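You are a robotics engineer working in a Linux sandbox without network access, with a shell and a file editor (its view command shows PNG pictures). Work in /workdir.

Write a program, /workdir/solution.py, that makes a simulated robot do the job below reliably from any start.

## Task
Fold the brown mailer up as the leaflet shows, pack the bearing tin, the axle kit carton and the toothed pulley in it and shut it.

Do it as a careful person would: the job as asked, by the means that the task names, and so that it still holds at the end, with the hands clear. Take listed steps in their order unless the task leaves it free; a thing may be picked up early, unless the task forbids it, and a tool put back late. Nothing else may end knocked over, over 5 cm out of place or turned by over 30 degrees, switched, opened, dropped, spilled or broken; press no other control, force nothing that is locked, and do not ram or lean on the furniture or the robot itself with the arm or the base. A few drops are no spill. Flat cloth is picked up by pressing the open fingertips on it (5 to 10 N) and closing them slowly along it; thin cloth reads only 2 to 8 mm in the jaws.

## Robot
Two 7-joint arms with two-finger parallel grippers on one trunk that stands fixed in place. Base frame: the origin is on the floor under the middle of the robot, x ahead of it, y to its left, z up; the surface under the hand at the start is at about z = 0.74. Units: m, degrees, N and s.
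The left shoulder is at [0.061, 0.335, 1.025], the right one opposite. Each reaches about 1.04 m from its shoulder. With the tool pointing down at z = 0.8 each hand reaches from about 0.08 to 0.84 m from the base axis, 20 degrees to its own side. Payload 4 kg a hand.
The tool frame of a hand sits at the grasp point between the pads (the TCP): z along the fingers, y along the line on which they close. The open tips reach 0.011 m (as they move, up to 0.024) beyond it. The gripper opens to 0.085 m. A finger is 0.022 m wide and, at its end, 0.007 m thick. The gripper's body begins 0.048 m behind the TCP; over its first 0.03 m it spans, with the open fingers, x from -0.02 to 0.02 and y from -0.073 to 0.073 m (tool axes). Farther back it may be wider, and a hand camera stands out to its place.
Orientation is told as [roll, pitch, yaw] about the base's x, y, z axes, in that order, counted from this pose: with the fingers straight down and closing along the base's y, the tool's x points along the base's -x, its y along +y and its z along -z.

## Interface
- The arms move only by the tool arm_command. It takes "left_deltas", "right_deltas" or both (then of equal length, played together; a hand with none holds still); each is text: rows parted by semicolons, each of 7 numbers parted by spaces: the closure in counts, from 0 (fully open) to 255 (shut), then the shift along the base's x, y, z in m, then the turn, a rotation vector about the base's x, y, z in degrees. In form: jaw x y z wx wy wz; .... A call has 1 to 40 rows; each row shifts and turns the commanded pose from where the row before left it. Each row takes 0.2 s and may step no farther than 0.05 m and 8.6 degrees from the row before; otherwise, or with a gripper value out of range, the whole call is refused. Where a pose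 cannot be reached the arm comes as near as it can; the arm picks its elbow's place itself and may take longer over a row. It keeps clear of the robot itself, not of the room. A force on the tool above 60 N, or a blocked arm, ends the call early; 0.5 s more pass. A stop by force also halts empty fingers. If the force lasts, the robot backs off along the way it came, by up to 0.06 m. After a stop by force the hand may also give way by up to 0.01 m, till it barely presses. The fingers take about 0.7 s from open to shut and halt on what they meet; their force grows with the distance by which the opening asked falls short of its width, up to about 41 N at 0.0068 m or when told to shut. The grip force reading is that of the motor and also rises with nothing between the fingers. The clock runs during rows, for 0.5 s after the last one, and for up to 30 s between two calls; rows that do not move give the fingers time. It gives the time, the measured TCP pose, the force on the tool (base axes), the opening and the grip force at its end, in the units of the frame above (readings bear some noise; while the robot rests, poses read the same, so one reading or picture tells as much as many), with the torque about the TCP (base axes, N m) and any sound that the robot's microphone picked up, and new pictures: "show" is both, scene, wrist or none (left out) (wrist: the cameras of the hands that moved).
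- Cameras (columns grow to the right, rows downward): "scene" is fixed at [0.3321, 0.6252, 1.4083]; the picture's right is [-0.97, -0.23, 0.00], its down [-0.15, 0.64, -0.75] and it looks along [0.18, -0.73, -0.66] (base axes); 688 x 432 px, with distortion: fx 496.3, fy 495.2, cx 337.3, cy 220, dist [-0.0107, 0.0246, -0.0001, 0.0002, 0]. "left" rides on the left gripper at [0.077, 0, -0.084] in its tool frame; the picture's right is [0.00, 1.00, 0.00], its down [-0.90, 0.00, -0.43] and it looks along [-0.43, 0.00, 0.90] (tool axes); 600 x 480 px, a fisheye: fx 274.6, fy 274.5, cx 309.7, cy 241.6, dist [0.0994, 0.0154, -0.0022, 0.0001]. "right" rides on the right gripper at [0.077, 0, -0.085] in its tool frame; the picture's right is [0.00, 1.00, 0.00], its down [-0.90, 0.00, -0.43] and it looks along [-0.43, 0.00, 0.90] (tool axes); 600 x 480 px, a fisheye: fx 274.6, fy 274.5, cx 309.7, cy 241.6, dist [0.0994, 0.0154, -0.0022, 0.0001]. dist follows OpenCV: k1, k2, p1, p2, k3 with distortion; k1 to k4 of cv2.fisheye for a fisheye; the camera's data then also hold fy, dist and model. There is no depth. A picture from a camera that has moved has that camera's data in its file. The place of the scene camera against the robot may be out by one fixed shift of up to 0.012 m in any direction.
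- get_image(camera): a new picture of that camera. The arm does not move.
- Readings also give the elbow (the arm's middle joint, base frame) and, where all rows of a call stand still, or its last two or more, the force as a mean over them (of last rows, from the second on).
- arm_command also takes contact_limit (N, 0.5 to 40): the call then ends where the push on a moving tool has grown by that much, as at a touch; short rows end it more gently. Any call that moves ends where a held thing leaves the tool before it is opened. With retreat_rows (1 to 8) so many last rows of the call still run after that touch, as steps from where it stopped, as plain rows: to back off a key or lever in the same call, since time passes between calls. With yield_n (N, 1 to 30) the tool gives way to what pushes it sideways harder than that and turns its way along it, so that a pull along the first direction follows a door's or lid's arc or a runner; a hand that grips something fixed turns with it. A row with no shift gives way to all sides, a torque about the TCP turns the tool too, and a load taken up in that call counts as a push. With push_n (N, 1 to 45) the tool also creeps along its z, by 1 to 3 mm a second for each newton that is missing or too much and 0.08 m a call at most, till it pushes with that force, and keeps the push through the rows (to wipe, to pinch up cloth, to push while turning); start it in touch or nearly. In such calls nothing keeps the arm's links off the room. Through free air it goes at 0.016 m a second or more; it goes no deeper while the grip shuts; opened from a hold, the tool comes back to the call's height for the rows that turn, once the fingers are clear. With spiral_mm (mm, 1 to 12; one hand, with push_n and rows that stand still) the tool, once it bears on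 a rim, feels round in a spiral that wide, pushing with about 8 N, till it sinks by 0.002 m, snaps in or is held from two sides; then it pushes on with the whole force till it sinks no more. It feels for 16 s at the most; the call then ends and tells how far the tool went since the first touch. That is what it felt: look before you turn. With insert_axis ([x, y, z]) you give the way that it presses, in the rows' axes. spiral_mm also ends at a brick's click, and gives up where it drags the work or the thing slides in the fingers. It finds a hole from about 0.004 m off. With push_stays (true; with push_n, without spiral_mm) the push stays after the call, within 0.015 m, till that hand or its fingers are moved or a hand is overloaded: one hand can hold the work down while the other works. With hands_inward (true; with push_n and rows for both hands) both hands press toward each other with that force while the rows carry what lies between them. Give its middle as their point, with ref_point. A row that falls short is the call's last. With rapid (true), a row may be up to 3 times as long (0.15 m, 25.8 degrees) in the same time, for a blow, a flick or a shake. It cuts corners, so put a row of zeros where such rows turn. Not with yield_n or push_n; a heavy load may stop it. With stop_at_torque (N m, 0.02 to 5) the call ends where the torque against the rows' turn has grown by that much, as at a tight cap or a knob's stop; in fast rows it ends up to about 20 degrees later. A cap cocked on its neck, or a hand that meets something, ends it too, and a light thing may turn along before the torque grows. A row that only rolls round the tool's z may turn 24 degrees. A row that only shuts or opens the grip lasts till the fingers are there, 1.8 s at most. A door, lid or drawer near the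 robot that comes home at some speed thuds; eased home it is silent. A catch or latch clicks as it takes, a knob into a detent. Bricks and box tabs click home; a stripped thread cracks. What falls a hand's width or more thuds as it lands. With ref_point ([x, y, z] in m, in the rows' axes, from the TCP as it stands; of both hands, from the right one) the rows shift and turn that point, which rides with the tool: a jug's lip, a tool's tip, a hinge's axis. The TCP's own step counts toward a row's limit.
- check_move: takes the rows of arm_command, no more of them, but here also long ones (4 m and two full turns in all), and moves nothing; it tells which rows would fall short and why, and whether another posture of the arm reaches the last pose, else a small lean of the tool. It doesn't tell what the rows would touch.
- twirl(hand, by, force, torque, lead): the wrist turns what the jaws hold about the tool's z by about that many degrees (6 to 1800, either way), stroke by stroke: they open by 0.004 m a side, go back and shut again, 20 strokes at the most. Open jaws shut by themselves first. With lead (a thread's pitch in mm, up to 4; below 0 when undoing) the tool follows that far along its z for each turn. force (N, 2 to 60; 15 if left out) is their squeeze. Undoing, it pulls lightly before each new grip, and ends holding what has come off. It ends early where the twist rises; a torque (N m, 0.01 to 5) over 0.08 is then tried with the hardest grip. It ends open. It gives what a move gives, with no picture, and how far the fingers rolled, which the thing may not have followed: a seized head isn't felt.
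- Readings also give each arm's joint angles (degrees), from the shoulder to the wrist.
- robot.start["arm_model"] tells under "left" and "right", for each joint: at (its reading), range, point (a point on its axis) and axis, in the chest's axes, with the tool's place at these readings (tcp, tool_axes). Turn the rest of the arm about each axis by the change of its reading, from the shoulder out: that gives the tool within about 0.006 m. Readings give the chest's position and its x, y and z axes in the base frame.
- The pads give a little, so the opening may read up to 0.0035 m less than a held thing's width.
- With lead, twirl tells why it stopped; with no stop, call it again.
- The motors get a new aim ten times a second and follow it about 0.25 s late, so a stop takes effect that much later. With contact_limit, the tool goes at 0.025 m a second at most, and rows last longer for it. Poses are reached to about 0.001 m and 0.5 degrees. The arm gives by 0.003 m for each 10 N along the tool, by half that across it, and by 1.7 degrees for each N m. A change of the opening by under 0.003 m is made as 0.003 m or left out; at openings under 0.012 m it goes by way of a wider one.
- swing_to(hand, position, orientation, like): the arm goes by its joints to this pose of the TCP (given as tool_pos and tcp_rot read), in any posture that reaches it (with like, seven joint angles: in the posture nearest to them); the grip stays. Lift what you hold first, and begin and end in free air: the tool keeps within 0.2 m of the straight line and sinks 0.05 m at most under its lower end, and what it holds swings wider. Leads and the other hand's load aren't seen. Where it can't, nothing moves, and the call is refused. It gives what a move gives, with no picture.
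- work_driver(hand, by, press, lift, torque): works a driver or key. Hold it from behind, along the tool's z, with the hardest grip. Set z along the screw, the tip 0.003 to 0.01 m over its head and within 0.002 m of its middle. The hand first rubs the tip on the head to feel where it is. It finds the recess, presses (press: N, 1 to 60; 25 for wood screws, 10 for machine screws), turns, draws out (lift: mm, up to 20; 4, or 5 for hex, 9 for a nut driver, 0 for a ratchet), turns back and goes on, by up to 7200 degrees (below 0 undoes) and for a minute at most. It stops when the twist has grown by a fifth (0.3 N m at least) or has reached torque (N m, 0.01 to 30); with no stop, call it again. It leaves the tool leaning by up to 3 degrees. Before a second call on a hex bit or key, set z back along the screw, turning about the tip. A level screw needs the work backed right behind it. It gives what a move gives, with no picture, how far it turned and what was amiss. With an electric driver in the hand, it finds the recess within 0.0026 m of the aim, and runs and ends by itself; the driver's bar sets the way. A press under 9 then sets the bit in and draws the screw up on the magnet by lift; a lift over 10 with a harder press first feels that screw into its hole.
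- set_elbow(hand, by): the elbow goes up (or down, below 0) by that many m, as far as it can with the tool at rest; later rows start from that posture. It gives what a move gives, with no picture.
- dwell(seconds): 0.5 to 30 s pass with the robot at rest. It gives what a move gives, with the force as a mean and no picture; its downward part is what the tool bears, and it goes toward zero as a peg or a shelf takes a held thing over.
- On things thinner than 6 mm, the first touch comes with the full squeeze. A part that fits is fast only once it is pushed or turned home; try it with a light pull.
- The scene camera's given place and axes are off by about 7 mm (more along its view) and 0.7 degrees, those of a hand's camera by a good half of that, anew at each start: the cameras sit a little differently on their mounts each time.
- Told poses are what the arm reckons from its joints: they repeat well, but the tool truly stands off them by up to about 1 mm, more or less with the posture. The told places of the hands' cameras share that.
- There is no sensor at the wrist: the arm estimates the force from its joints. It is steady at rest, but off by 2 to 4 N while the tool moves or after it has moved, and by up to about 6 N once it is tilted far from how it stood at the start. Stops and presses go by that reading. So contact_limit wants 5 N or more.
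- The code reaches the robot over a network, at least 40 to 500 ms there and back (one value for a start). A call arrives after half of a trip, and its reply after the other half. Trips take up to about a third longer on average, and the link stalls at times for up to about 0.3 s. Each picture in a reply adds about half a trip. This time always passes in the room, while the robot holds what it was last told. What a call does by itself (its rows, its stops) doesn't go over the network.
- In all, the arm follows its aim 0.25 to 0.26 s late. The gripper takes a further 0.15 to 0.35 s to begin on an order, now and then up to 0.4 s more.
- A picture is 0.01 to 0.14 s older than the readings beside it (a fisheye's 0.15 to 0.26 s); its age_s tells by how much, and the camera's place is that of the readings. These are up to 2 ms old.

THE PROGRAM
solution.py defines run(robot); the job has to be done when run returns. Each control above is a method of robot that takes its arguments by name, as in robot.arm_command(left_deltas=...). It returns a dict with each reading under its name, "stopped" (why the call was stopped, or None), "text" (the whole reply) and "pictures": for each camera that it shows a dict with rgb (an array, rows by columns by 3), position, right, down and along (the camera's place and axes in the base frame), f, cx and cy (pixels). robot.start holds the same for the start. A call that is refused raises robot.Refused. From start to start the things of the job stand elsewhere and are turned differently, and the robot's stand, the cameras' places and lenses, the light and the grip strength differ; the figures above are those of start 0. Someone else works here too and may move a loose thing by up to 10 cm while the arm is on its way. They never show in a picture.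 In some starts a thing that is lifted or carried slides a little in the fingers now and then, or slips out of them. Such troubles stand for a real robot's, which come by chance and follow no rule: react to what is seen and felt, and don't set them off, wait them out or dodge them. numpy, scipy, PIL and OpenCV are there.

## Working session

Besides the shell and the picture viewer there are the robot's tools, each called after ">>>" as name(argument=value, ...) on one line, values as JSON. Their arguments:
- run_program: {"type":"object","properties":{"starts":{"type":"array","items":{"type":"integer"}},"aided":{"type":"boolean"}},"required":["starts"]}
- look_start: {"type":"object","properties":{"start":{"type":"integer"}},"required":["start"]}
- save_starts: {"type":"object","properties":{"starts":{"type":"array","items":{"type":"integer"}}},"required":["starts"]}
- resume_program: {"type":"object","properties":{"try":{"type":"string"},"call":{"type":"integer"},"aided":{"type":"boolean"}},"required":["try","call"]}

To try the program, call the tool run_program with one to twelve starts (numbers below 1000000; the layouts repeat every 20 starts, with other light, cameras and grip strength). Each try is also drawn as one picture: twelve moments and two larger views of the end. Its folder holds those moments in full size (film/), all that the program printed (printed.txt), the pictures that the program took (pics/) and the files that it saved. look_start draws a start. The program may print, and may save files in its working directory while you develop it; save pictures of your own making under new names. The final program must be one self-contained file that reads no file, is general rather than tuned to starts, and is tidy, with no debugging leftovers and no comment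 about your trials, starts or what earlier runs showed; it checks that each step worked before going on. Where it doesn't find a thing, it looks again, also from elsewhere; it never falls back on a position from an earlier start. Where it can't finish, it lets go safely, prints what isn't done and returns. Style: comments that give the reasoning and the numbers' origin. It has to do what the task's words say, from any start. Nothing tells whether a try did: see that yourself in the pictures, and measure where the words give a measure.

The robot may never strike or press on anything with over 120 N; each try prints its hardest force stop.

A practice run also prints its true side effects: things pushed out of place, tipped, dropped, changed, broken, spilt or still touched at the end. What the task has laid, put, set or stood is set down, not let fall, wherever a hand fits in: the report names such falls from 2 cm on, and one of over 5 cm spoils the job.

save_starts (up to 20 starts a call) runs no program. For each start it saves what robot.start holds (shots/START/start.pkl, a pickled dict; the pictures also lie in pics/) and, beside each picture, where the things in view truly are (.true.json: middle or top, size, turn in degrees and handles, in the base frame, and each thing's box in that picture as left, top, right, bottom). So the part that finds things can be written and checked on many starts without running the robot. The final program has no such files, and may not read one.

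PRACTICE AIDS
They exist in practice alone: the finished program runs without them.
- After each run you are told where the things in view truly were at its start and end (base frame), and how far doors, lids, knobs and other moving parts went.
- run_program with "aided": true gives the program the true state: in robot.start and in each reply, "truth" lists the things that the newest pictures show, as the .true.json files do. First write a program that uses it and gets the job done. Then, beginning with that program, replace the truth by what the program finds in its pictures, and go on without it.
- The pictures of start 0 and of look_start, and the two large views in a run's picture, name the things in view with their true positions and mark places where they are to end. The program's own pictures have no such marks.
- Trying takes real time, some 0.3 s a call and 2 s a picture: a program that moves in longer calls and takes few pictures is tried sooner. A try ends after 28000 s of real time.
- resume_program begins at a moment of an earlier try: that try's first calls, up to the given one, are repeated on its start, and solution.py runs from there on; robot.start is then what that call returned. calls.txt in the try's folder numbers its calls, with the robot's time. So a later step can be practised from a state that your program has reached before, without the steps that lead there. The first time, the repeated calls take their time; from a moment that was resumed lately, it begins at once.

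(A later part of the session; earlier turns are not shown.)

```bash
cd /workdir; cat src/p4_moves.py src/p6_run.py; cat dev/rp.py dev/replay.py
```

```text
# ---------------------------------------------------------------- where the hands go, in the mailer's frame

def on_face(point, normal, R, gap=0.0):
    """The fingertips (each 22 by 7 at its end) just touch a face at that point."""
    return Pose(point + normal * (11 * abs(R[:, 0] @ normal) + (7 + gap / 2) * abs(R[:, 1] @ normal)), R, gap)


def pressing(u, v, up, camera, gap=0.0, w=CARD):
    return on_face(np.array([u, v, w], float), W, axes(up, camera), gap)


def viewing(k):
    """Beside the mailer, clear of the upright lid, with the camera looking in and down on all of it."""
    return Pose(np.array([k * 200.0, -10, 150]), axes(W + k * U, -k * U))


def overlooking(k):
    """The camera over the open box, so that no wall hides its floor."""
    return viewing(k)._replace(tip=np.array([k * 10.0, -38, 165]))


def flap_hold(k):
    """Two fingertips 92 apart on the flat side flap, far enough out for a wing to swing past."""
    return pressing(k * 205, 0, W + 0.55 * k * U, -k * U, OPEN)


def front_grip(k, wall_angle, gap=0.0):
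    """The fingers astride the front wall beside its notch, with no camera toward the other hand."""
    R, t = placing(wall(FRONT), {wall(FRONT): wall_angle})
    return Pose(R @ np.array([k * 30, -102, CARD / 2]) + t, R @ axes(0.3 * k * U - V, k * U), gap)


def tipping(k, pose, angle):
    """The pose turned with the box as that is tipped onto its bottom edge on side k."""
    R, edge = rot(V, k * angle), k * OUTER_CREASE * U
    return pose._replace(tip=edge + R @ (pose.tip - edge), R=R @ pose.R)


def pad_edge_at(point, lean, outward, camera, gap, finger):
    """The end of the outer (+1) or inner (-1) pad at a point, the wrist leaning outward."""
    inward = W * sin(lean) - outward * cos(lean)
    return Pose(point + finger * inward * gap / 2, axes(outward * sin(lean) + W * cos(lean), camera), gap)


def ear_lift(e, angle, press=0.0, under=0.0):
    """The outer pad of the half-open right hand on the cut edge of an ear, which so ends up between the fingers.

    The pad is aimed `press` nearer the crease than the edge is, and its end `under` below the edge.
    """
    lean = np.interp(angle, [0, 10], [8, 20])
    edge, _ = outer_face(ear(RIGHT, e), {ear(RIGHT, e): angle}, EAR_CREASE + 51 - press, e * 88)
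    slope = min(lean, 90 - angle)  # along the pad, or along the ear once that is the steeper
    return pad_edge_at(edge - under * (U * sin(slope) + W * cos(slope)), lean, U, e * V, 36.0, 1)


def ear_grip(e, wall_angle, ear_angle=None, gap=0.0, off=0.0):
    """The right hand holds the right ear of an end wall by its faces.

    The ear is flattened as the wall rises, and bent back a little past 110 degrees, where the hand
    would otherwise come down on the side flap.
    """
    if ear_angle is None:
        ear_angle = np.interp(wall_angle, [0, 88, 110, 146], [80, 0, -5, -25])
    R, t = placing(ear(RIGHT, e), {wall(e): wall_angle, ear(RIGHT, e): ear_angle})
    slant, v = (26, 96) if e == BACK else (16, 101)
    up = U * cos(slant) + e * V * sin(slant)
    return Pose(R @ np.array([104, e * v, CARD / 2 + off]) + t, R @ axes(up, e * V), gap)


def ear_push(k, e, wall_angle, ear_angle, off=0.0):
    """The shut fingers on the outside of an ear, 30 mm above the wall's crease.

    At the back the hand starts low, to pass under the lid's wing, and ends leaning away from the lid.
    While it is low its camera is turned up, or the wrist's last joint would run into its stop.
    """
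    point, normal = outer_face(ear(k, e), {wall(e): wall_angle, ear(k, e): ear_angle},
                               k * (EAR_CREASE + np.interp(ear_angle, [45, 90], [41, 36])), e * (BACK_CREASE + 30), off)
    steps = [-10, 20, 45, 65, 90, 130, 170]
    out = np.interp(ear_angle, steps, [62, 62, 58, 48, 34, 15, 0] if e == BACK else [20, 20, 20, 20, 20, 12, 0])
    forward = np.interp(ear_angle, steps, [-14, -8, 5, 14, 21, 25, 26] if e == BACK else [0, 0, 0, 0, -2, -6, -8])
    camera = W * np.interp(out, [34, 62], [0, 0.55]) - V
    return on_face(point, normal, axes(W + k * U * tan(out) - V * tan(forward) / cos(out), camera))


def back_nudge(k, wall_angle, off=0.0):
    """The shut fingers on the outside of the back wall; they come from the side, under the lid's wing."""
    face = outer_face(wall(BACK), {wall(BACK): wall_angle}, k * 68, BACK_CREASE + 52, off)
    return on_face(*face, axes(0.8 * k * U + 0.55 * V + 0.45 * W, V))


def side_scoop(k):
    """The shut fingers 12 mm under the end of a side flap that has been tipped 40 mm off the table."""
    return Pose(np.array([k * 214.0, -6, 11]), axes(k * U * sin(50) + W * cos(50), -V), 0.0)


def side_fork(k, outer, bend):
    """The inner finger rolls the inner wall over while the outer one comes up behind the outer wall.

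    `bend` is the sum of the two upper creases. A crease yields at about 14 degrees, and the one
    nearer the base bears the greater moment, so it takes nearly all of the first 100 degrees.
    """
    inner = np.interp(bend, [0, 26, 103], [0, 13, 13])
    names = side_panels(k)
    total = outer + bend
    point, _ = outer_face(names[2], dict(zip(names, (outer, bend - inner, inner))),
                          k * (INNER_CREASE + np.interp(total, [100, 180], [46, 38])), -6,
                          np.interp(total, [50, 100, 180], [9, 7, 1]))
    return pad_edge_at(point, np.interp(total, [40, 100, 140, 180], [62, 55, 42, 32]), k * U, -V, 57.0, -1)


def side_pinch(k, lean, w, gap=57.0, u=92):
    """The outer pad at the outside of the side wall, the inner one on the inner wall."""
    return pad_edge_at(np.array([k * u, -6.0, w]), lean, k * U, -V, gap, 1)


def side_press(u, w, gap):
    """The fingers astride a side wall.

    The palm is 72 behind their tips, as high as the wall; leaning makes it touch first.
    """
    return Pose(np.array([u, 14.0, w]), axes(W - V * tan(28), -V), gap)


def rim_hold(k):
    """The shut fingers on top of a finished side wall, leaning out of the other hand's way."""
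    return pressing(k * 80, -22, W + 1.1 * k * U, -V, w=RIM)


def wall_pinch(k, gap=0.0):
    """The fingers astride the front half of a finished side wall, leaning away from a folded wing."""
    return Pose(np.array([k * 85.0, -20, 52]), axes(W - V * tan(30), -V), gap)


def tuck_grip(k, lid, tuck, gap=0.0):
    """The hand comes from the side and holds the tuck flap by its faces, so that rolling it bends the flap.

    The camera starts below the hand, which leaves the wrist's last joint room for the roll.
    """
    R, t = placing('tuck flap', {wall(BACK): 90, 'lid': lid, 'tuck flap': tuck})
    return Pose(R @ np.array([k * 50, TUCK_CREASE + 36, CARD / 2]) + t, R @ axes(k * U + V * tan(14), -V), gap)


def wing_axes(k, angles):
    """The hand comes from the side, a little from above, its pads parallel to the lid."""
    return placing('lid', angles)[0] @ axes(k * U + V * tan(10), V)


def wing_push(k, angles, wing_angle, off=0.0, gap=60.0):
    """The front finger of the open hand on the outside of a wing; the other one is behind the lid."""
    point, normal = outer_face(wing(k), {**angles, wing(k): wing_angle}, k * (WING_CREASE + 48), LID_CREASE + 60, off)
    R = wing_axes(k, angles)
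    y = R[:, 1] * np.sign(R[:, 1] @ placing('lid', angles)[0] @ W)
    corners = [-3.5 * y, 3.5 * y, 8.5 * y - 8 * R[:, 2]]  # the fingertip's section; its back is slanted
    stand_off = 11 * abs(R[:, 0] @ normal) + max(-corner @ normal for corner in corners)
    return Pose(point + normal * stand_off - y * (gap / 2 + 3.5), R, gap)


def wing_pinch(k, angles, gap):
    """The fingers astride the lid and its wing, a pad's length past the crease; the back one lies on the lid."""
    R, t = placing('lid', angles)
    point = np.array([k * (WING_CREASE - 34), LID_CREASE + 70, min(gap / 2, 9)])
    return Pose(R @ point + t, wing_axes(k, angles), gap)


def rim_pin(k):
    """One fingertip on a side wall's top. The other catches on its outside, so both stay out of the wing's way."""
    return pad_edge_at(np.array([k * 92.0, -24, RIM]), 45, k * U, -V, 6.5, -1)


def lid_finger(k, lid, behind_edge, lean, gap, off=0.0):
    """The hand astride the lid's front edge, leaning forward, with only its back fingertip on the lid."""
    point, _ = outer_face('lid', {wall(BACK): 90, 'lid': lid}, k * 20, TUCK_CREASE - behind_edge, off)
    return pad_edge_at(point, lean, -V, -k * U, gap, -1)


def tuck_squeeze(k, lid, tuck):
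    """The back fingertip on the lid and the front one 40 mm out on the tuck flap, so that closing bends the flap.

    The back one slides away from the edge as the flap comes round, which keeps the hand fairly upright.
    """
    angles = {wall(BACK): 90, 'lid': lid, 'tuck flap': tuck}
    back, _ = outer_face('lid', angles, k * 20, TUCK_CREASE - np.interp(tuck, [55, 115], [28, 45]))
    front, _ = outer_face('tuck flap', angles, k * 20, TUCK_CREASE + 40)
    return Pose((back + front) / 2, axes(np.cross(U, back - front), -k * U), norm(back - front))


def lid_press(k, angles, off=0.0):
    """The shut fingers on top of the lid, just behind the tuck flap."""
    return on_face(*outer_face('lid', angles, k * 10, TUCK_CREASE - 15, off), axes(W + 0.25 * k * U - 0.1 * V, -V))


def run(robot):
    job = Job(robot)
    steps = job.steps()
    try:
        while steps:
            job.attempt(steps[0][1])
            del steps[0]
        print('The mailer is folded, packed and shut.')
    except Exception as trouble:  # whatever it was, the hands are to end empty and clear
        print('Stopped: %s. Not done: %s.' % (trouble, ', '.join(name for name, _ in steps)))
        try:
            job.let_go()
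        except Trouble as trouble:
            print('The hands could not be drawn clear: %s.' % trouble)
"""offline replay of the inside-looks of a run: rp.py RUNDIR"""
import sys, json, glob, os, importlib.util, numpy as np, cv2
spec=importlib.util.spec_from_file_location('s', os.environ.get('SOL','/workdir/src/final_050.py')); S=importlib.util.module_from_spec(spec); spec.loader.exec_module(S)
np.set_printoptions(precision=1, suppress=True, linewidth=200)
def load(f, mounts):
    p=json.load(open(f[:-4]+'.json')); p['rgb']=cv2.imread(f)[...,::-1]; k=S.RIGHT if 'right' in os.path.basename(f) else S.LEFT
    return S.View(k,p,mounts[k])
def setup(run):
    fs=[f for f in sorted(glob.glob(run+'/pics/*.png')) if not os.path.basename(f).startswith('000') and 'scene' not in f]
    box=S.Mailer(); eyes=S.Eyes(None,box)
    for i in range(0,8,2):
        if eyes.survey([load(f,{1:np.zeros(6),-1:np.zeros(6)}) for f in fs[i:i+6]]): break
    else: print('no survey')
    return fs,box,eyes
def items(): return [S.Item('bearing tin', 49, 49, 132), S.Item('axle kit carton', 84, 34, -84), S.Item('toothed pulley', 51, 51, 56)]
if __name__=='__main__':
  for run in sys.argv[1:]:
    fs,box,eyes=setup(run); print(run)
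    box.angles.update({n:90 for n in S.PANELS if 'lid' not in n and 'tuck' not in n and n!='base'})
    box.frame=S.Frame(465,-5,-90)
    for i,f in enumerate(fs):
        p=json.load(open(f[:-4]+'.json'))
        if abs(p['position'][1])<0.06 and p['along'][2]<-0.9 and i>30:
            ok=eyes.follow_mailer([load(g,eyes.mounts) for g in fs[i-2:i]],[])
            v=load(f,eyes.mounts); out=[]
            for it in items():
                s=S.sighting(v,it,3); sp=eyes.spot_item(it,[v],3)
                l=s and box.frame.to_local(s.origin)[:2]
                if sp is not None and abs(box.frame.to_local(sp)[0])<90: out.append('%s %s%s'%(it.name[:3], 'spot%s'%box.frame.to_local(sp)[:2] if s is None else l, '' if s is None or it.is_round else ' %.0f'%S.wrap(s.yaw-box.frame.yaw-90,180)))
            print('  ',os.path.basename(f)[:-4], '' if ok else 'LOST', *out)
"""replay.py RUNDIR... : runs the try's own solution.py on a mock arm with its saved pictures; dumps looks.pkl"""
import sys,pickle,json,types,glob,os,re,cv2,numpy as np
from scipy.spatial.transform import Rotation as Rot
np.set_printoptions(precision=1, suppress=True, linewidth=200)
short=lambda k:''.join(w[0] for w in k.split()).upper() if ' ' in k else k
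class End(BaseException): pass
def picture(f):
    p=json.load(open(f[:-4]+'.json')); p['rgb']=cv2.imread(f)[...,::-1]; p['file']=f; return p
def stack():
    f=sys._getframe(2); st=[]
    while f and f.f_code.co_name!='replay':
        if f.f_code.co_name not in('move','go','go_both','<lambda>','attempt','call','look','<genexpr>','<listcomp>'): st.append(f.f_code.co_name)
        f=f.f_back
    return st
def replay(run):
    S=types.ModuleType('S'); exec(compile(open(os.environ.get('SOL',run+'/solution.py')).read(),'sol','exec'),S.__dict__)
    out=[]; say=lambda *a: out.append(' '.join(map(str,a))); S.print=say
    files=[f for f in sorted(glob.glob(run+'/pics/*.png')) if 'scene' not in f and '/000' not in f]
    at=[1000*np.array(json.load(open(f[:-4]+'.json'))['position']) for f in files]
    class Mock:
        Refused=KeyError
        def __init__(s):
            s.p={'left':np.array([.44,.12,1.06]),'right':np.array([.45,-.3,1.05])}; s.R={h:S.STRAIGHT_DOWN for h in s.p}; s.g={h:85. for h in s.p}; s.i=0; s.start=s.read()
        def read(s):
            r={'stopped':None,'text':'heard: click'}
            for h in s.p: r.update({h+'_tool_pos':s.p[h],h+'_tcp_rot':Rot.from_matrix(s.R[h]@S.STRAIGHT_DOWN).as_euler('xyz',degrees=True),h+'_finger_gap':s.g[h]/1000,h+'_wrist_force':[0,0,0],h+'_joint angles':[0]*7})
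            return r
        def get_image(s,camera):
            c=1000*s.p[camera]+s.R[camera]@[77,0,-84]
            for i in [*range(s.i,min(len(files),s.i+2)),*range(s.i+2,min(len(files),s.i+30)),*range(s.i-1,s.i-8,-1)]:
                if camera in os.path.basename(files[i]) and np.linalg.norm(at[i]-c)<30:
                    if i!=s.i: say('   (jump %d)'%(i-s.i))
                    s.back=getattr(s,'back',0)+(i<s.i)
                    if s.back>12: raise End
                    s.i=max(s.i,i+1); return {'pictures':{camera:picture(files[i])}}
            raise End
        def dwell(s,seconds):
            r=s.read()
            if seconds==.5: r['left_finger_gap']=r['right_finger_gap']=.0095
            return r
        def swing_to(s,hand,position,orientation,like): s.p[hand]=np.array(position); s.R[hand]=Rot.from_euler('xyz',orientation,degrees=True).as_matrix()@S.STRAIGHT_DOWN; return s.read()
        def arm_command(s,left_deltas=None,right_deltas=None,**kw):
            st=stack(); rows={h:[list(map(float,r.split())) for r in d.split(';')] for h,d in (('left',left_deltas),('right',right_deltas)) if d}
            for h,v in rows.items():
                for r in v:
                    if st[:2]==['bear_down','press_lid']: s.p[h][2]-=.003
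                    s.p[h]=s.p[h]+r[1:4]; s.R[h]=Rot.from_rotvec(np.radians(r[4:])).as_matrix()@s.R[h]; s.g[h]=min(85,85.2*(1-r[0]/255))
            r=s.read()
            if 'raise_wall' in st and s.g['right']<2: r['right_finger_gap']=.0032
            for h in rows:
                if st[0] in('take_front_wall','fold_tuck_flap'): r[h+'_finger_gap']=max(r[h+'_finger_gap'],.0032)
                if st[0]=='hold_side': r[h+'_finger_gap']=max(r[h+'_finger_gap'],.0095)
                if st[0] in('pick','park','put_in'): r[h+'_finger_gap']+=.009*(s.g[h]<45)
            return r
    looks=[]; Real=S.Eyes
    class Eyes(Real):
        def match(s,views,frame,creases):
            r=Real.match(s,views,frame,creases); s.best=min(s.best,r[0]); return r
        def follow_mailer(s,views,creases):
            b=dict(files=[v.lens['file'] for v in views],frame=tuple(s.box.frame),angles=dict(s.box.angles),creases=creases,mounts=s.mounts,bounds=(s.table_edge,s.leaflet_x),tag='<'.join(stack()[:2]))
            s.best=9; ok=Real.follow_mailer(s,views,creases); A=s.box.angles
            b.update(ok=ok,fit=s.best,frame2=tuple(s.box.frame),angles2=dict(A)); looks.append(b)
            say(os.path.basename(b['files'][0])[:3],b['tag'],'%s%.1f%%'%('' if ok else 'LOST ',100*s.best),'(%.0f %.0f %.0f)'%s.box.frame,*['%s=%.0f'%(short(k),A[k]) for k in A if k in creases or abs(A[k]-b['angles'][k])>3])
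            return ok
    S.Eyes=Eyes
    try: S.run(Mock())
    except End: say('(replay ended)')
    pickle.dump(looks,open(run+'/looks.pkl','wb')); open(run+'/replay.txt','w').write('\n'.join(out)+'\n')
    return run,len(looks),out[-1][:60]
if __name__=='__main__':
    from multiprocessing import Pool
    with Pool(2) as p:
        for r in p.imap(replay,sys.argv[1:]): print(*r,flush=True)
```

```bash
cd /workdir; sed -n 1,430p src/p5_job.py
```

```text
# ---------------------------------------------------------------- laying out the table

def distance_to_blank(frame, point):
    """From a point of the table to the flat blank lying at that frame; below 0 on it."""
    u, v = frame.to_local(point)[:2]
    return -max(cv2.pointPolygonTest(np.float32(panel.outline), (float(u), float(v)), True)
                for panel in PANELS.values())


def distance_to_item(item, point):
    """From a point of the table to the outline of a thing."""
    along, across = np.abs(item.frame.to_local(point)[:2])
    if item.is_round:
        return np.hypot(along, across) - item.width / 2
    return np.hypot(max(0, along - item.length / 2), max(0, across - item.width / 2))


def sliding_path(start, goal, leaflet_x):
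    """Small steps from one place of the flat blank to another, pulled back from the leaflet."""
    corners = np.array([(u, v, 0) for panel in PANELS.values() for u, v in panel.outline], float)
    limit = leaflet_x - 12
    at_first = max(limit, start.to_base(corners)[:, 0].max())
    path = []
    for part in np.linspace(0, 1, int(start.apart(goal) / 12) + 2):
        frame = start.toward(goal, part)
        over = frame.to_base(corners)[:, 0].max() - np.interp(part, [0, 0.3], [at_first, limit])
        path.append(frame._replace(x=frame.x - max(0, over)))
    return path


def caging(corner, slack, w):
    """The shut fingers in a corner between an ear and a side flap, the camera toward the other hand."""
    a, b = corner
    return Pose(np.array([a * (137.3 + 11 + slack), b * (58.2 + 8 + slack), w]), axes(W, -a * U), 0.0)


def best_cage(path):
    """The pair of opposite corners in which the hands can follow most of the path, and how much."""
    def possible(corners, frame):
        poses = {k: caging(corners[k], 0, 0).in_base(frame) for k in SIDE}
        across = poses[LEFT].tip - poses[RIGHT].tip
        # Beyond 72 degrees one arm would have to reach over the other.
        return across[1] > norm(across) * cos(72) and all(258 < stretch(k, poses[k]) < 720 for k in SIDE)

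    def followed(corners):
        return len(list(itertools.takewhile(lambda frame: possible(corners, frame), path)))

    pairs = [{RIGHT: (a, b), LEFT: (-a, -b)} for a in (1, -1) for b in (1, -1)]
    corners = max(pairs, key=lambda pair: (followed(pair), pair[RIGHT][0]))
    return corners, followed(corners)


# x, distance from the middle, height, heading and inward lean of the hands as they look over the table.
TOUR = ((460, 230, 200, 90, 40), (500, 200, 260, 178, 0), (450, 270, 280, 10, 0), (480, 370, 250, 90, 30),
        (560, 230, 260, 90, 30), (400, 340, 280, 140, 0))


class Slot(namedtuple('Slot', 'u v entry forward inward')):
    """Where a thing goes in the box, the v at which it comes down past the rim, and how the hand leans.

    `forward` keeps the gripper's body off the upright lid, `inward` its knuckles off the side walls.
    """

    def holds(self, u, v):
        """There is least room in front, where the next thing or the tuck flap comes down 6 mm away."""
        return abs(u - self.u) < 11 and -5.5 < v - self.v < 10


SLOTS = {'bearing tin': Slot(-26, 29, -6, 20, 14), 'axle kit carton': Slot(37, 4, -2, 10, 17),
         'toothed pulley': Slot(-20, -20, -24, 0, 10)}

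# Outer wall, wall top and inner wall as a side flap may be met: flat, sprung back from each stage of the roll, rolled.
SIDE_SHAPES = ((0, 0, 0), (22, 5, 5), (46, 8, 5), (48, 42, 15), (50, 45, 55), (90, 90, 90))


# ---------------------------------------------------------------- the job

class Job:
    def __init__(self, robot):
        self.arms = Arms(robot)
        self.box = Mailer()
        # Blue, yellow and purple; sizes and hues as measured on pictures of them.
        self.items = [Item('bearing tin', 49, 49, 132), Item('axle kit carton', 84, 34, -84),
                      Item('toothed pulley', 51, 51, 56)]
        self.eyes = Eyes(robot, self.box)
        # Where the folding is done: square to the robot, the lid away from it, well within both arms' reach.
        self.workplace = Frame(460.0, 0.0, -90.0)
        self.carried = dict.fromkeys(SIDE)

    # ------------------------------------------------------------ small moves

    def go(self, k, *poses, **options):
        return self.arms.move({k: [pose.in_base(self.box.frame) for pose in poses]}, **options)

    def go_both(self, ways, **options):
        return self.arms.move({k: [pose.in_base(self.box.frame) for pose in poses] for k, poses in ways.items()},
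                              **options)

    def told(self, k):
        return self.arms.told[k].in_frame(self.box.frame)

    def felt(self, k):
        return self.arms.measured(k).in_frame(self.box.frame)

    def withdraw(self, *hands):
        """Straight up, then out to the side from where the hand looks on."""
        frame = self.box.frame if self.box.angles[wall(BACK)] > 30 else self.workplace
        ways = {}
        for k in hands:
            if norm(self.arms.told[k].tip - viewing(k).in_base(frame).tip) < 8:
                continue
            up = self.arms.told[k].in_frame(frame).raised_to(140)
            up = up.shifted(V * np.clip(-12 - up.tip[1], -10, 0))  # away from the lid
            out = up._replace(tip=np.array([k * max(170, k * up.tip[0]), -20, up.tip[2]]))  # room to turn
            ways[k] = [pose.in_base(frame) for pose in (up, out, viewing(k), viewing(k))]
        if ways:
            self.arms.move(ways)
        for k in hands:
            if k in ways:
                self.arms.settle(k)
            if self.arms.wrist_flipped(k):
                # A swing may stray by 200 mm, so it is made well away from the lid.
                far = viewing(k).shifted(140 * k * U + 110 * W).in_base(frame)
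                self.arms.move({k: [far]})
                self.arms.swing(k, far)
                self.arms.move({k: [viewing(k).in_base(frame)] * 2})

    def let_go(self):
        """Sets down or releases what the hands hold, and backs them out the way they point."""
        for k in SIDE:
            self.arms.settle(k)
            if self.carried[k] and self.holds(k, self.carried[k]):
                self.set_down(k)
            if self.arms.gap(k) > self.arms.told[k].gap + 1.5:
                self.release(k, self.arms.gap(k) + 16)
        for k in SIDE:
            u, _, w = self.workplace.to_local(self.arms.told[k].tip)
            if w < 140 or abs(u) < 150:
                self.arms.move({k: [self.arms.told[k].drawn_back(85).slow(15)]})
            self.withdraw(k)

    def release(self, k, gap):
        self.arms.move({k: [self.arms.told[k].with_gap(min(OPEN, gap))] * 2})
        self.carried[k] = None

    def set_down(self, k):
        """Lowers a held thing till it bears, beside the box unless it is inside already."""
        pose = self.told(k)
        if abs(pose.tip[0]) < 150 and pose.tip[2] > 50:
            pose = pose.raised_to(105)
            self.go(k, pose, pose.shifted((k * 190 - pose.tip[0]) * U))
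        self.go(k, self.told(k).shifted(-self.told(k).tip[2] * W).slow(5), contact_limit=8)

    def look(self, *creases, hands=SIDE):
        """Updates the mailer's place, these creases and the loose things; returns how far the mailer had moved."""
        before, views = self.box.frame, self.eyes.pictures(hands)
        if not self.eyes.follow_mailer(views, creases):
            raise Trouble('the mailer does not look as it should')
        for item in self.loose_items():
            self.eyes.find_item(item, views)
        return before.apart(self.box.frame)

    def press(self, k, pose, force):
        """Comes down on the card from just above it and keeps pressing; returns the height it stands at."""
        self.go(k, pose.shifted(15 * W), pose.shifted(3 * W).slow(6))
        self.bear_down(k, force)
        return self.felt(k).tip[2] - pose.tip[2]

    def bear_down(self, k, force):
        self.go(k, *[self.told(k)] * 5, push_n=force, push_stays=True)
        self.arms.settle(k)

    def hold_down(self, k, pose, height=60):
        """One hand pins the mailer to the table. It looks again on the way, in case the mailer was moved."""
        for _ in range(4):
            up = self.told(k).raised_to(height)
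            self.go(k, pose._replace(tip=up.tip), pose.raised_to(up.tip[2]), *[pose.raised_to(height)] * 2)
            if self.look() < 4:
                break
        off = self.press(k, pose, 22)
        if abs(off) > 5:
            raise Trouble('the %s hand came down %.0f mm off the card' % (SIDE[k], off))

    # ------------------------------------------------------------ the things to pack

    def loose_items(self):
        return [item for item in self.items if not item.packed]

    def over_floor(self, point):
        return all(abs(self.box.frame.to_local(point)[:2]) < (EAR_CREASE, BACK_CREASE))

    def nearer_hand(self, item):
        return LEFT if item.frame.y > self.box.frame.y else RIGHT

    def grasp_for(self, k, item, forward):
        """The grasp, in the base frame, that leaves the fingers and the elbow most room.

        The hand leans about the line on which it closes, so the pads stay upright on the thing.
        """
        if item.is_round:
            headings = np.arange(40, 221, 15)
        else:
            along = -k * item.frame.yaw % 180
            headings = [h for h in (along, along + 180) if 10 < h < 300]
        centre = item.frame.origin + W * item.height / 2
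        depth = (item.height / 2 - 3.8 - 11 * sin(forward)) / cos(forward)  # the pads' corners clear flat card

        def grasp(heading):
            R = upright(k, heading)
            R = rot(R[:, 1], -forward) @ R
            return Pose(centre + depth * R[:, 2], R, item.width)

        def room(heading):
            pose = grasp(heading)
            fingers = [centre + side * pose.R[:, 1] * (item.width / 2 + 16) for side in (1, -1)]
            gaps = [distance_to_item(other, finger) - 13 for finger in fingers
                    for other in self.loose_items() if other is not item]
            gaps += [self.eyes.leaflet_x - finger[0] - 13 for finger in fingers]
            return min([20, stretch(k, pose) - 255] + gaps) - abs(heading - 90) / 100

        return grasp(max(headings, key=room))

    def still_there(self, item, k):
        """From close above, sees whether the thing lies within 12 mm of where it was, and notes just where."""
        before, views = item.frame, self.eyes.pictures([k])
        if self.eyes.find_item(item, views):
            turn = 0 if item.is_round else wrap(item.frame.yaw - before.yaw, 180)
            item.frame = item.frame._replace(yaw=before.yaw + turn)
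            return item.frame.apart(before, 40) < 12
        spot = self.eyes.spot_item(item, views)
        if spot is not None and distance_to_item(item, spot) < 0:  # glare hides a part of it
            return True
        self.search(item)
        return False

    def pick(self, item, forward):
        """Grips a thing where it lies, and returns the hand that has it."""
        for _ in range(5):
            k = self.nearer_hand(item)
            if self.box.angles[wall(BACK)] > 30:
                self.pull_clear(k, item)
            grasp, before = self.grasp_for(k, item, forward), item.frame
            ready = grasp._replace(gap=min(OPEN, item.width + 18))
            high = max(self.arms.told[k].tip[2], TABLE + 120)
            self.arms.move({k: [self.arms.told[k].raised_to(high), ready.raised_to(high),
                                *[ready.shifted(45 * W)] * 2]})
            self.arms.settle(k)
            if self.still_there(item, k):
                grasp, ready = (pose.in_frame(before).in_base(item.frame) for pose in (grasp, ready))
                self.arms.move({k: [ready.shifted(20 * W)]})
                if not self.arms.move({k: [ready.slow(5)]}, contact_limit=10):
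                    shut = grasp.with_gap(item.width - 12)
                    self.arms.move({k: [shut] * 3})
                    if self.holds(k, item):
                        self.carried[k] = item
                        return k
                self.arms.move({k: [self.arms.told[k].with_gap(ready.gap), ready.shifted(60 * W)]})
            if self.nearer_hand(item) != k:
                self.withdraw(k)
        raise Trouble('the %s could not be picked up' % item.name)

    def holds(self, k, item):
        return item.width - 7 < self.arms.gap(k) < item.width + 4

    def drag(self, k, start, goal):
        """Presses the shut fingertips on a thing's top and slides it; they grip better than what it lies on."""
        self.withdraw(k)
        self.go(k, viewing(k)._replace(R=start.R), start.drawn_back(110), start.drawn_back(22).slow(20))
        self.go(k, *[self.told(k)] * 14, push_n=7)  # it creeps down at 3 mm a row
        self.arms.settle(k)
        self.go(k, self.told(k).shifted(goal - start.tip).slow(4), self.told(k).shifted(goal - start.tip), push_n=7)
        self.arms.settle(k)
        self.go(k, self.told(k).drawn_back(110).slow(20))
        self.withdraw(k)

    def pull_clear(self, k, item):
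        """Draws a thing out sideways if it lies so near the box that the hand would meet a wall or a wing."""
        if self.over_floor(item.frame.origin):
            raise Trouble('the %s has fallen into the box' % item.name)
        u, v, _ = self.box.frame.to_local(item.frame.origin)
        if abs(u) < 165 and self.box.angles[side_panels(k)[0]] > 45:
            start = pressing(u, v, W + 0.6 * k * U - (0.25 * V if v < BACK_CREASE else -0.25 * V), -V, w=item.height)
            self.drag(k, start, start.tip + (k * 185 - u) * U)
            self.look()

    def search(self, item):
        """Looks for a thing in the box and over the whole table."""
        self.withdraw(*SIDE)
        if not self.eyes.find_item(item, self.eyes.pictures()):
            found = any(self.eyes.find_item(item, views) for views in self.tour())
            self.withdraw(*SIDE)
            if not found:
                raise Trouble('the %s is nowhere to be seen' % item.name)

    def tour(self):
        """Yields pictures of the table from one pair of places after another, with the wrists turned between."""
        for x, y, z, heading, lean in TOUR:
            poses = {k: Pose(np.array([x, -k * y, TABLE + z]), rot(U, k * lean) @ upright(k, heading)) for k in SIDE}
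            self.arms.move({k: [self.arms.told[k].raised_to(TABLE + 200), pose, pose] for k, pose in poses.items()})
            yield self.eyes.pictures()

    def park(self, item, is_free):
        """Sets a thing down at the nearest spot that the folding leaves alone."""
        others = [other for other in self.items if other is not item]
        spots = [np.array([x, y, TABLE]) for x in range(360, 601, 20) for y in range(-560, 561, 20)
                 if self.eyes.table_edge + 70 < x < self.eyes.leaflet_x - 110 and y * item.frame.y > 0]
        spots.sort(key=lambda spot: norm(spot - item.frame.origin))
        spot = next((spot for spot in spots if is_free(spot, item.radius + 10)
                     and all(distance_to_item(other, spot) > item.radius + 35 for other in others)), None)
        if spot is None:
            raise Trouble('there is no room for the ' + item.name)
        k = self.pick(item, 0 if stretch(self.nearer_hand(item), Pose(item.frame.origin, STRAIGHT_DOWN)) > 275 else 12)
        shut = self.arms.told[k]
        there = shut.shifted(spot - item.frame.origin)
        # It is carried low, so that no harm is done if it slips.
        way = [shut.shifted(24 * W).slow(12), there.shifted(24 * W).slow(25), there.shifted(0.5 * W).slow(6)]
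        self.arms.move({k: way}, carrying=True)
        shift = self.arms.told[k].tip - shut.tip
        item.frame = item.frame._replace(x=item.frame.x + shift[0], y=item.frame.y + shift[1])
        self.release(k, item.width + 14)
        self.arms.move({k: [self.arms.told[k].shifted(90 * W)] * 2})
        self.still_there(item, k)

    # ------------------------------------------------------------ getting ready

    def survey(self):
        # The hand that starts nearer the middle goes first, to make room for the other.
        for k in sorted(SIDE, key=lambda k: -k * self.arms.told[k].tip[1]):
            self.arms.swing(k, viewing(k).shifted(30 * k * U + 50 * W).in_base(self.workplace))
        views = []
        for more in self.tour():
            views = views[-4:] + more  # three turns of each wrist tell how its camera sits
            if len(views) == 6 and self.eyes.survey(views):
                break
        else:
            raise Trouble('the mailer is nowhere to be seen')
        # 230 mm to the leaflet leave room for a hand behind the upright lid.
        self.workplace = self.workplace._replace(x=np.clip(self.eyes.leaflet_x - 230, 440, 470))
        for item in self.items:
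            if not self.eyes.find_item(item, views):
                self.search(item)
        self.withdraw(*SIDE)

    def clear_table(self, path, slack=0):
        """Moves aside whatever the blank would sweep, or a hand would meet at the side flaps."""
        def is_free(point, radius):
            u, v, _ = self.workplace.to_local(point)
            in_reach = abs(u) < 305 + radius and -200 < v < 130 + radius
            return not in_reach and all(distance_to_blank(frame, point) > radius + 25 for frame in path[1::2])

        for _ in range(7):
            in_the_way = [item for item in self.items if not is_free(item.frame.origin, item.radius - slack)]
            if not in_the_way:
                return
            self.park(max(in_the_way, key=lambda item: abs(item.frame.y)), is_free)
        raise Trouble('the table could not be cleared')

    def square_up(self):
        """Slides the flat blank into place, caged between two fingertips."""
        goal = self.workplace._replace(x=min(self.workplace.x, self.eyes.leaflet_x - 312))  # the blank is 298 long
        for _ in range(7):
            self.clear_table(sliding_path(self.box.frame, goal, self.eyes.leaflet_x))
            if self.box.frame.apart(goal) < 15:
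                return
            self.withdraw(*SIDE)
            path = sliding_path(self.box.frame, goal, self.eyes.leaflet_x)
            corners, count = best_cage(path)
            if count < 2:
                raise Trouble('the blank lies out of reach')
            cage = {k: partial(caging, corners[k]) for k in SIDE}
            self.go_both({k: [self.told(k).raised_to(110), cage[k](9, 110), cage[k](9, 70)] for k in SIDE})
            for k in SIDE:
                self.arms.settle(k)
            if self.look() > 10:
                continue
            self.go_both({k: [cage[k](9, 10), cage[k](9, 0.4).slow(4), cage[k](1.5, 0.4).slow(4)] for k in SIDE})
            self.arms.move({k: [cage[k](1.5, 0.4).in_base(frame) for frame in path[1:count]] for k in SIDE})
            self.box.frame = path[count - 1]
            self.go_both({k: [cage[k](5, 0.4), cage[k](5, 20).slow(10), cage[k](5, 60)] for k in SIDE})
            self.withdraw(*SIDE)
            self.look()
        raise Trouble('the blank could not be slid into place')

    def carry_back(self, k):
        """Slides the box to the workplace by what the hand holds of it."""
        self.arms.move({k: [self.told(k).in_base(self.workplace).slow(12)]})
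        self.box.frame = self.workplace

    def get_ready(self, *creases):
        """Sees how things stand before a step, and puts right what has been moved since the last."""
        angles = self.box.angles
        self.withdraw(*SIDE)
        if not self.eyes.follow_mailer(self.eyes.pictures(), creases):
            found = any(self.eyes.follow_mailer(views, creases) for views in self.tour())
            self.withdraw(*SIDE)
            if not found:
                raise Trouble('the mailer does not look as it should')
        for item in self.loose_items():
            self.eyes.find_item(item, self.eyes.latest)
        if angles[wall(BACK)] < 5:
            self.square_up()
        elif angles[wall(FRONT)] > 55 and angles['lid'] < 20 and self.box.frame.apart(self.workplace) > 35:
            self.take_front_wall(RIGHT)
            self.carry_back(RIGHT)
            self.leave_front_wall(RIGHT)
            self.look(*map(wall, END))
        if angles[side_panels(LEFT)[0]] < 80:
            self.clear_table([self.box.frame] * 2, slack=25)
            self.withdraw(*SIDE)

    # ------------------------------------------------------------ folding

    def lift_ear(self, e):
        """Brings a flat right ear upright while the left hand holds the card behind its crease.

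        Nothing gets under card that lies flat, so at first the finger presses on the cut edge (5 mm of
        give in the arm make about 10 N) and lifts it by friction. Let go at 43 degrees the ear springs
        back to 18, which leaves room for the fingertip to get 12 mm under it and simply push.
        """
        start = ear_lift(e, 0, 5.3)
        beside = start.shifted(12 * U)
        self.go(RIGHT, beside.raised_to(max(100, self.told(RIGHT).tip[2])), *[beside.shifted(15 * W)] * 2)
        self.arms.settle(RIGHT)
        # The edge is only 3 mm high, so the table is felt for rather than trusted to the millimetre.
        self.go(RIGHT, beside.shifted(4 * W).slow(6), beside.shifted(-2.5 * W).slow(2.5), beside.shifted(-2.5 * W))
        down = (np.clip(self.felt(RIGHT).tip[2] - beside.tip[2], -2.5, 2) - 0.7) * W
        self.go(RIGHT, beside.shifted(down), start.shifted(down).slow(3.1), start.shifted(down))
        print('edge', down[2].round(1), self.felt(RIGHT).tip - start.tip, self.arms.force(RIGHT))  # DEV
```

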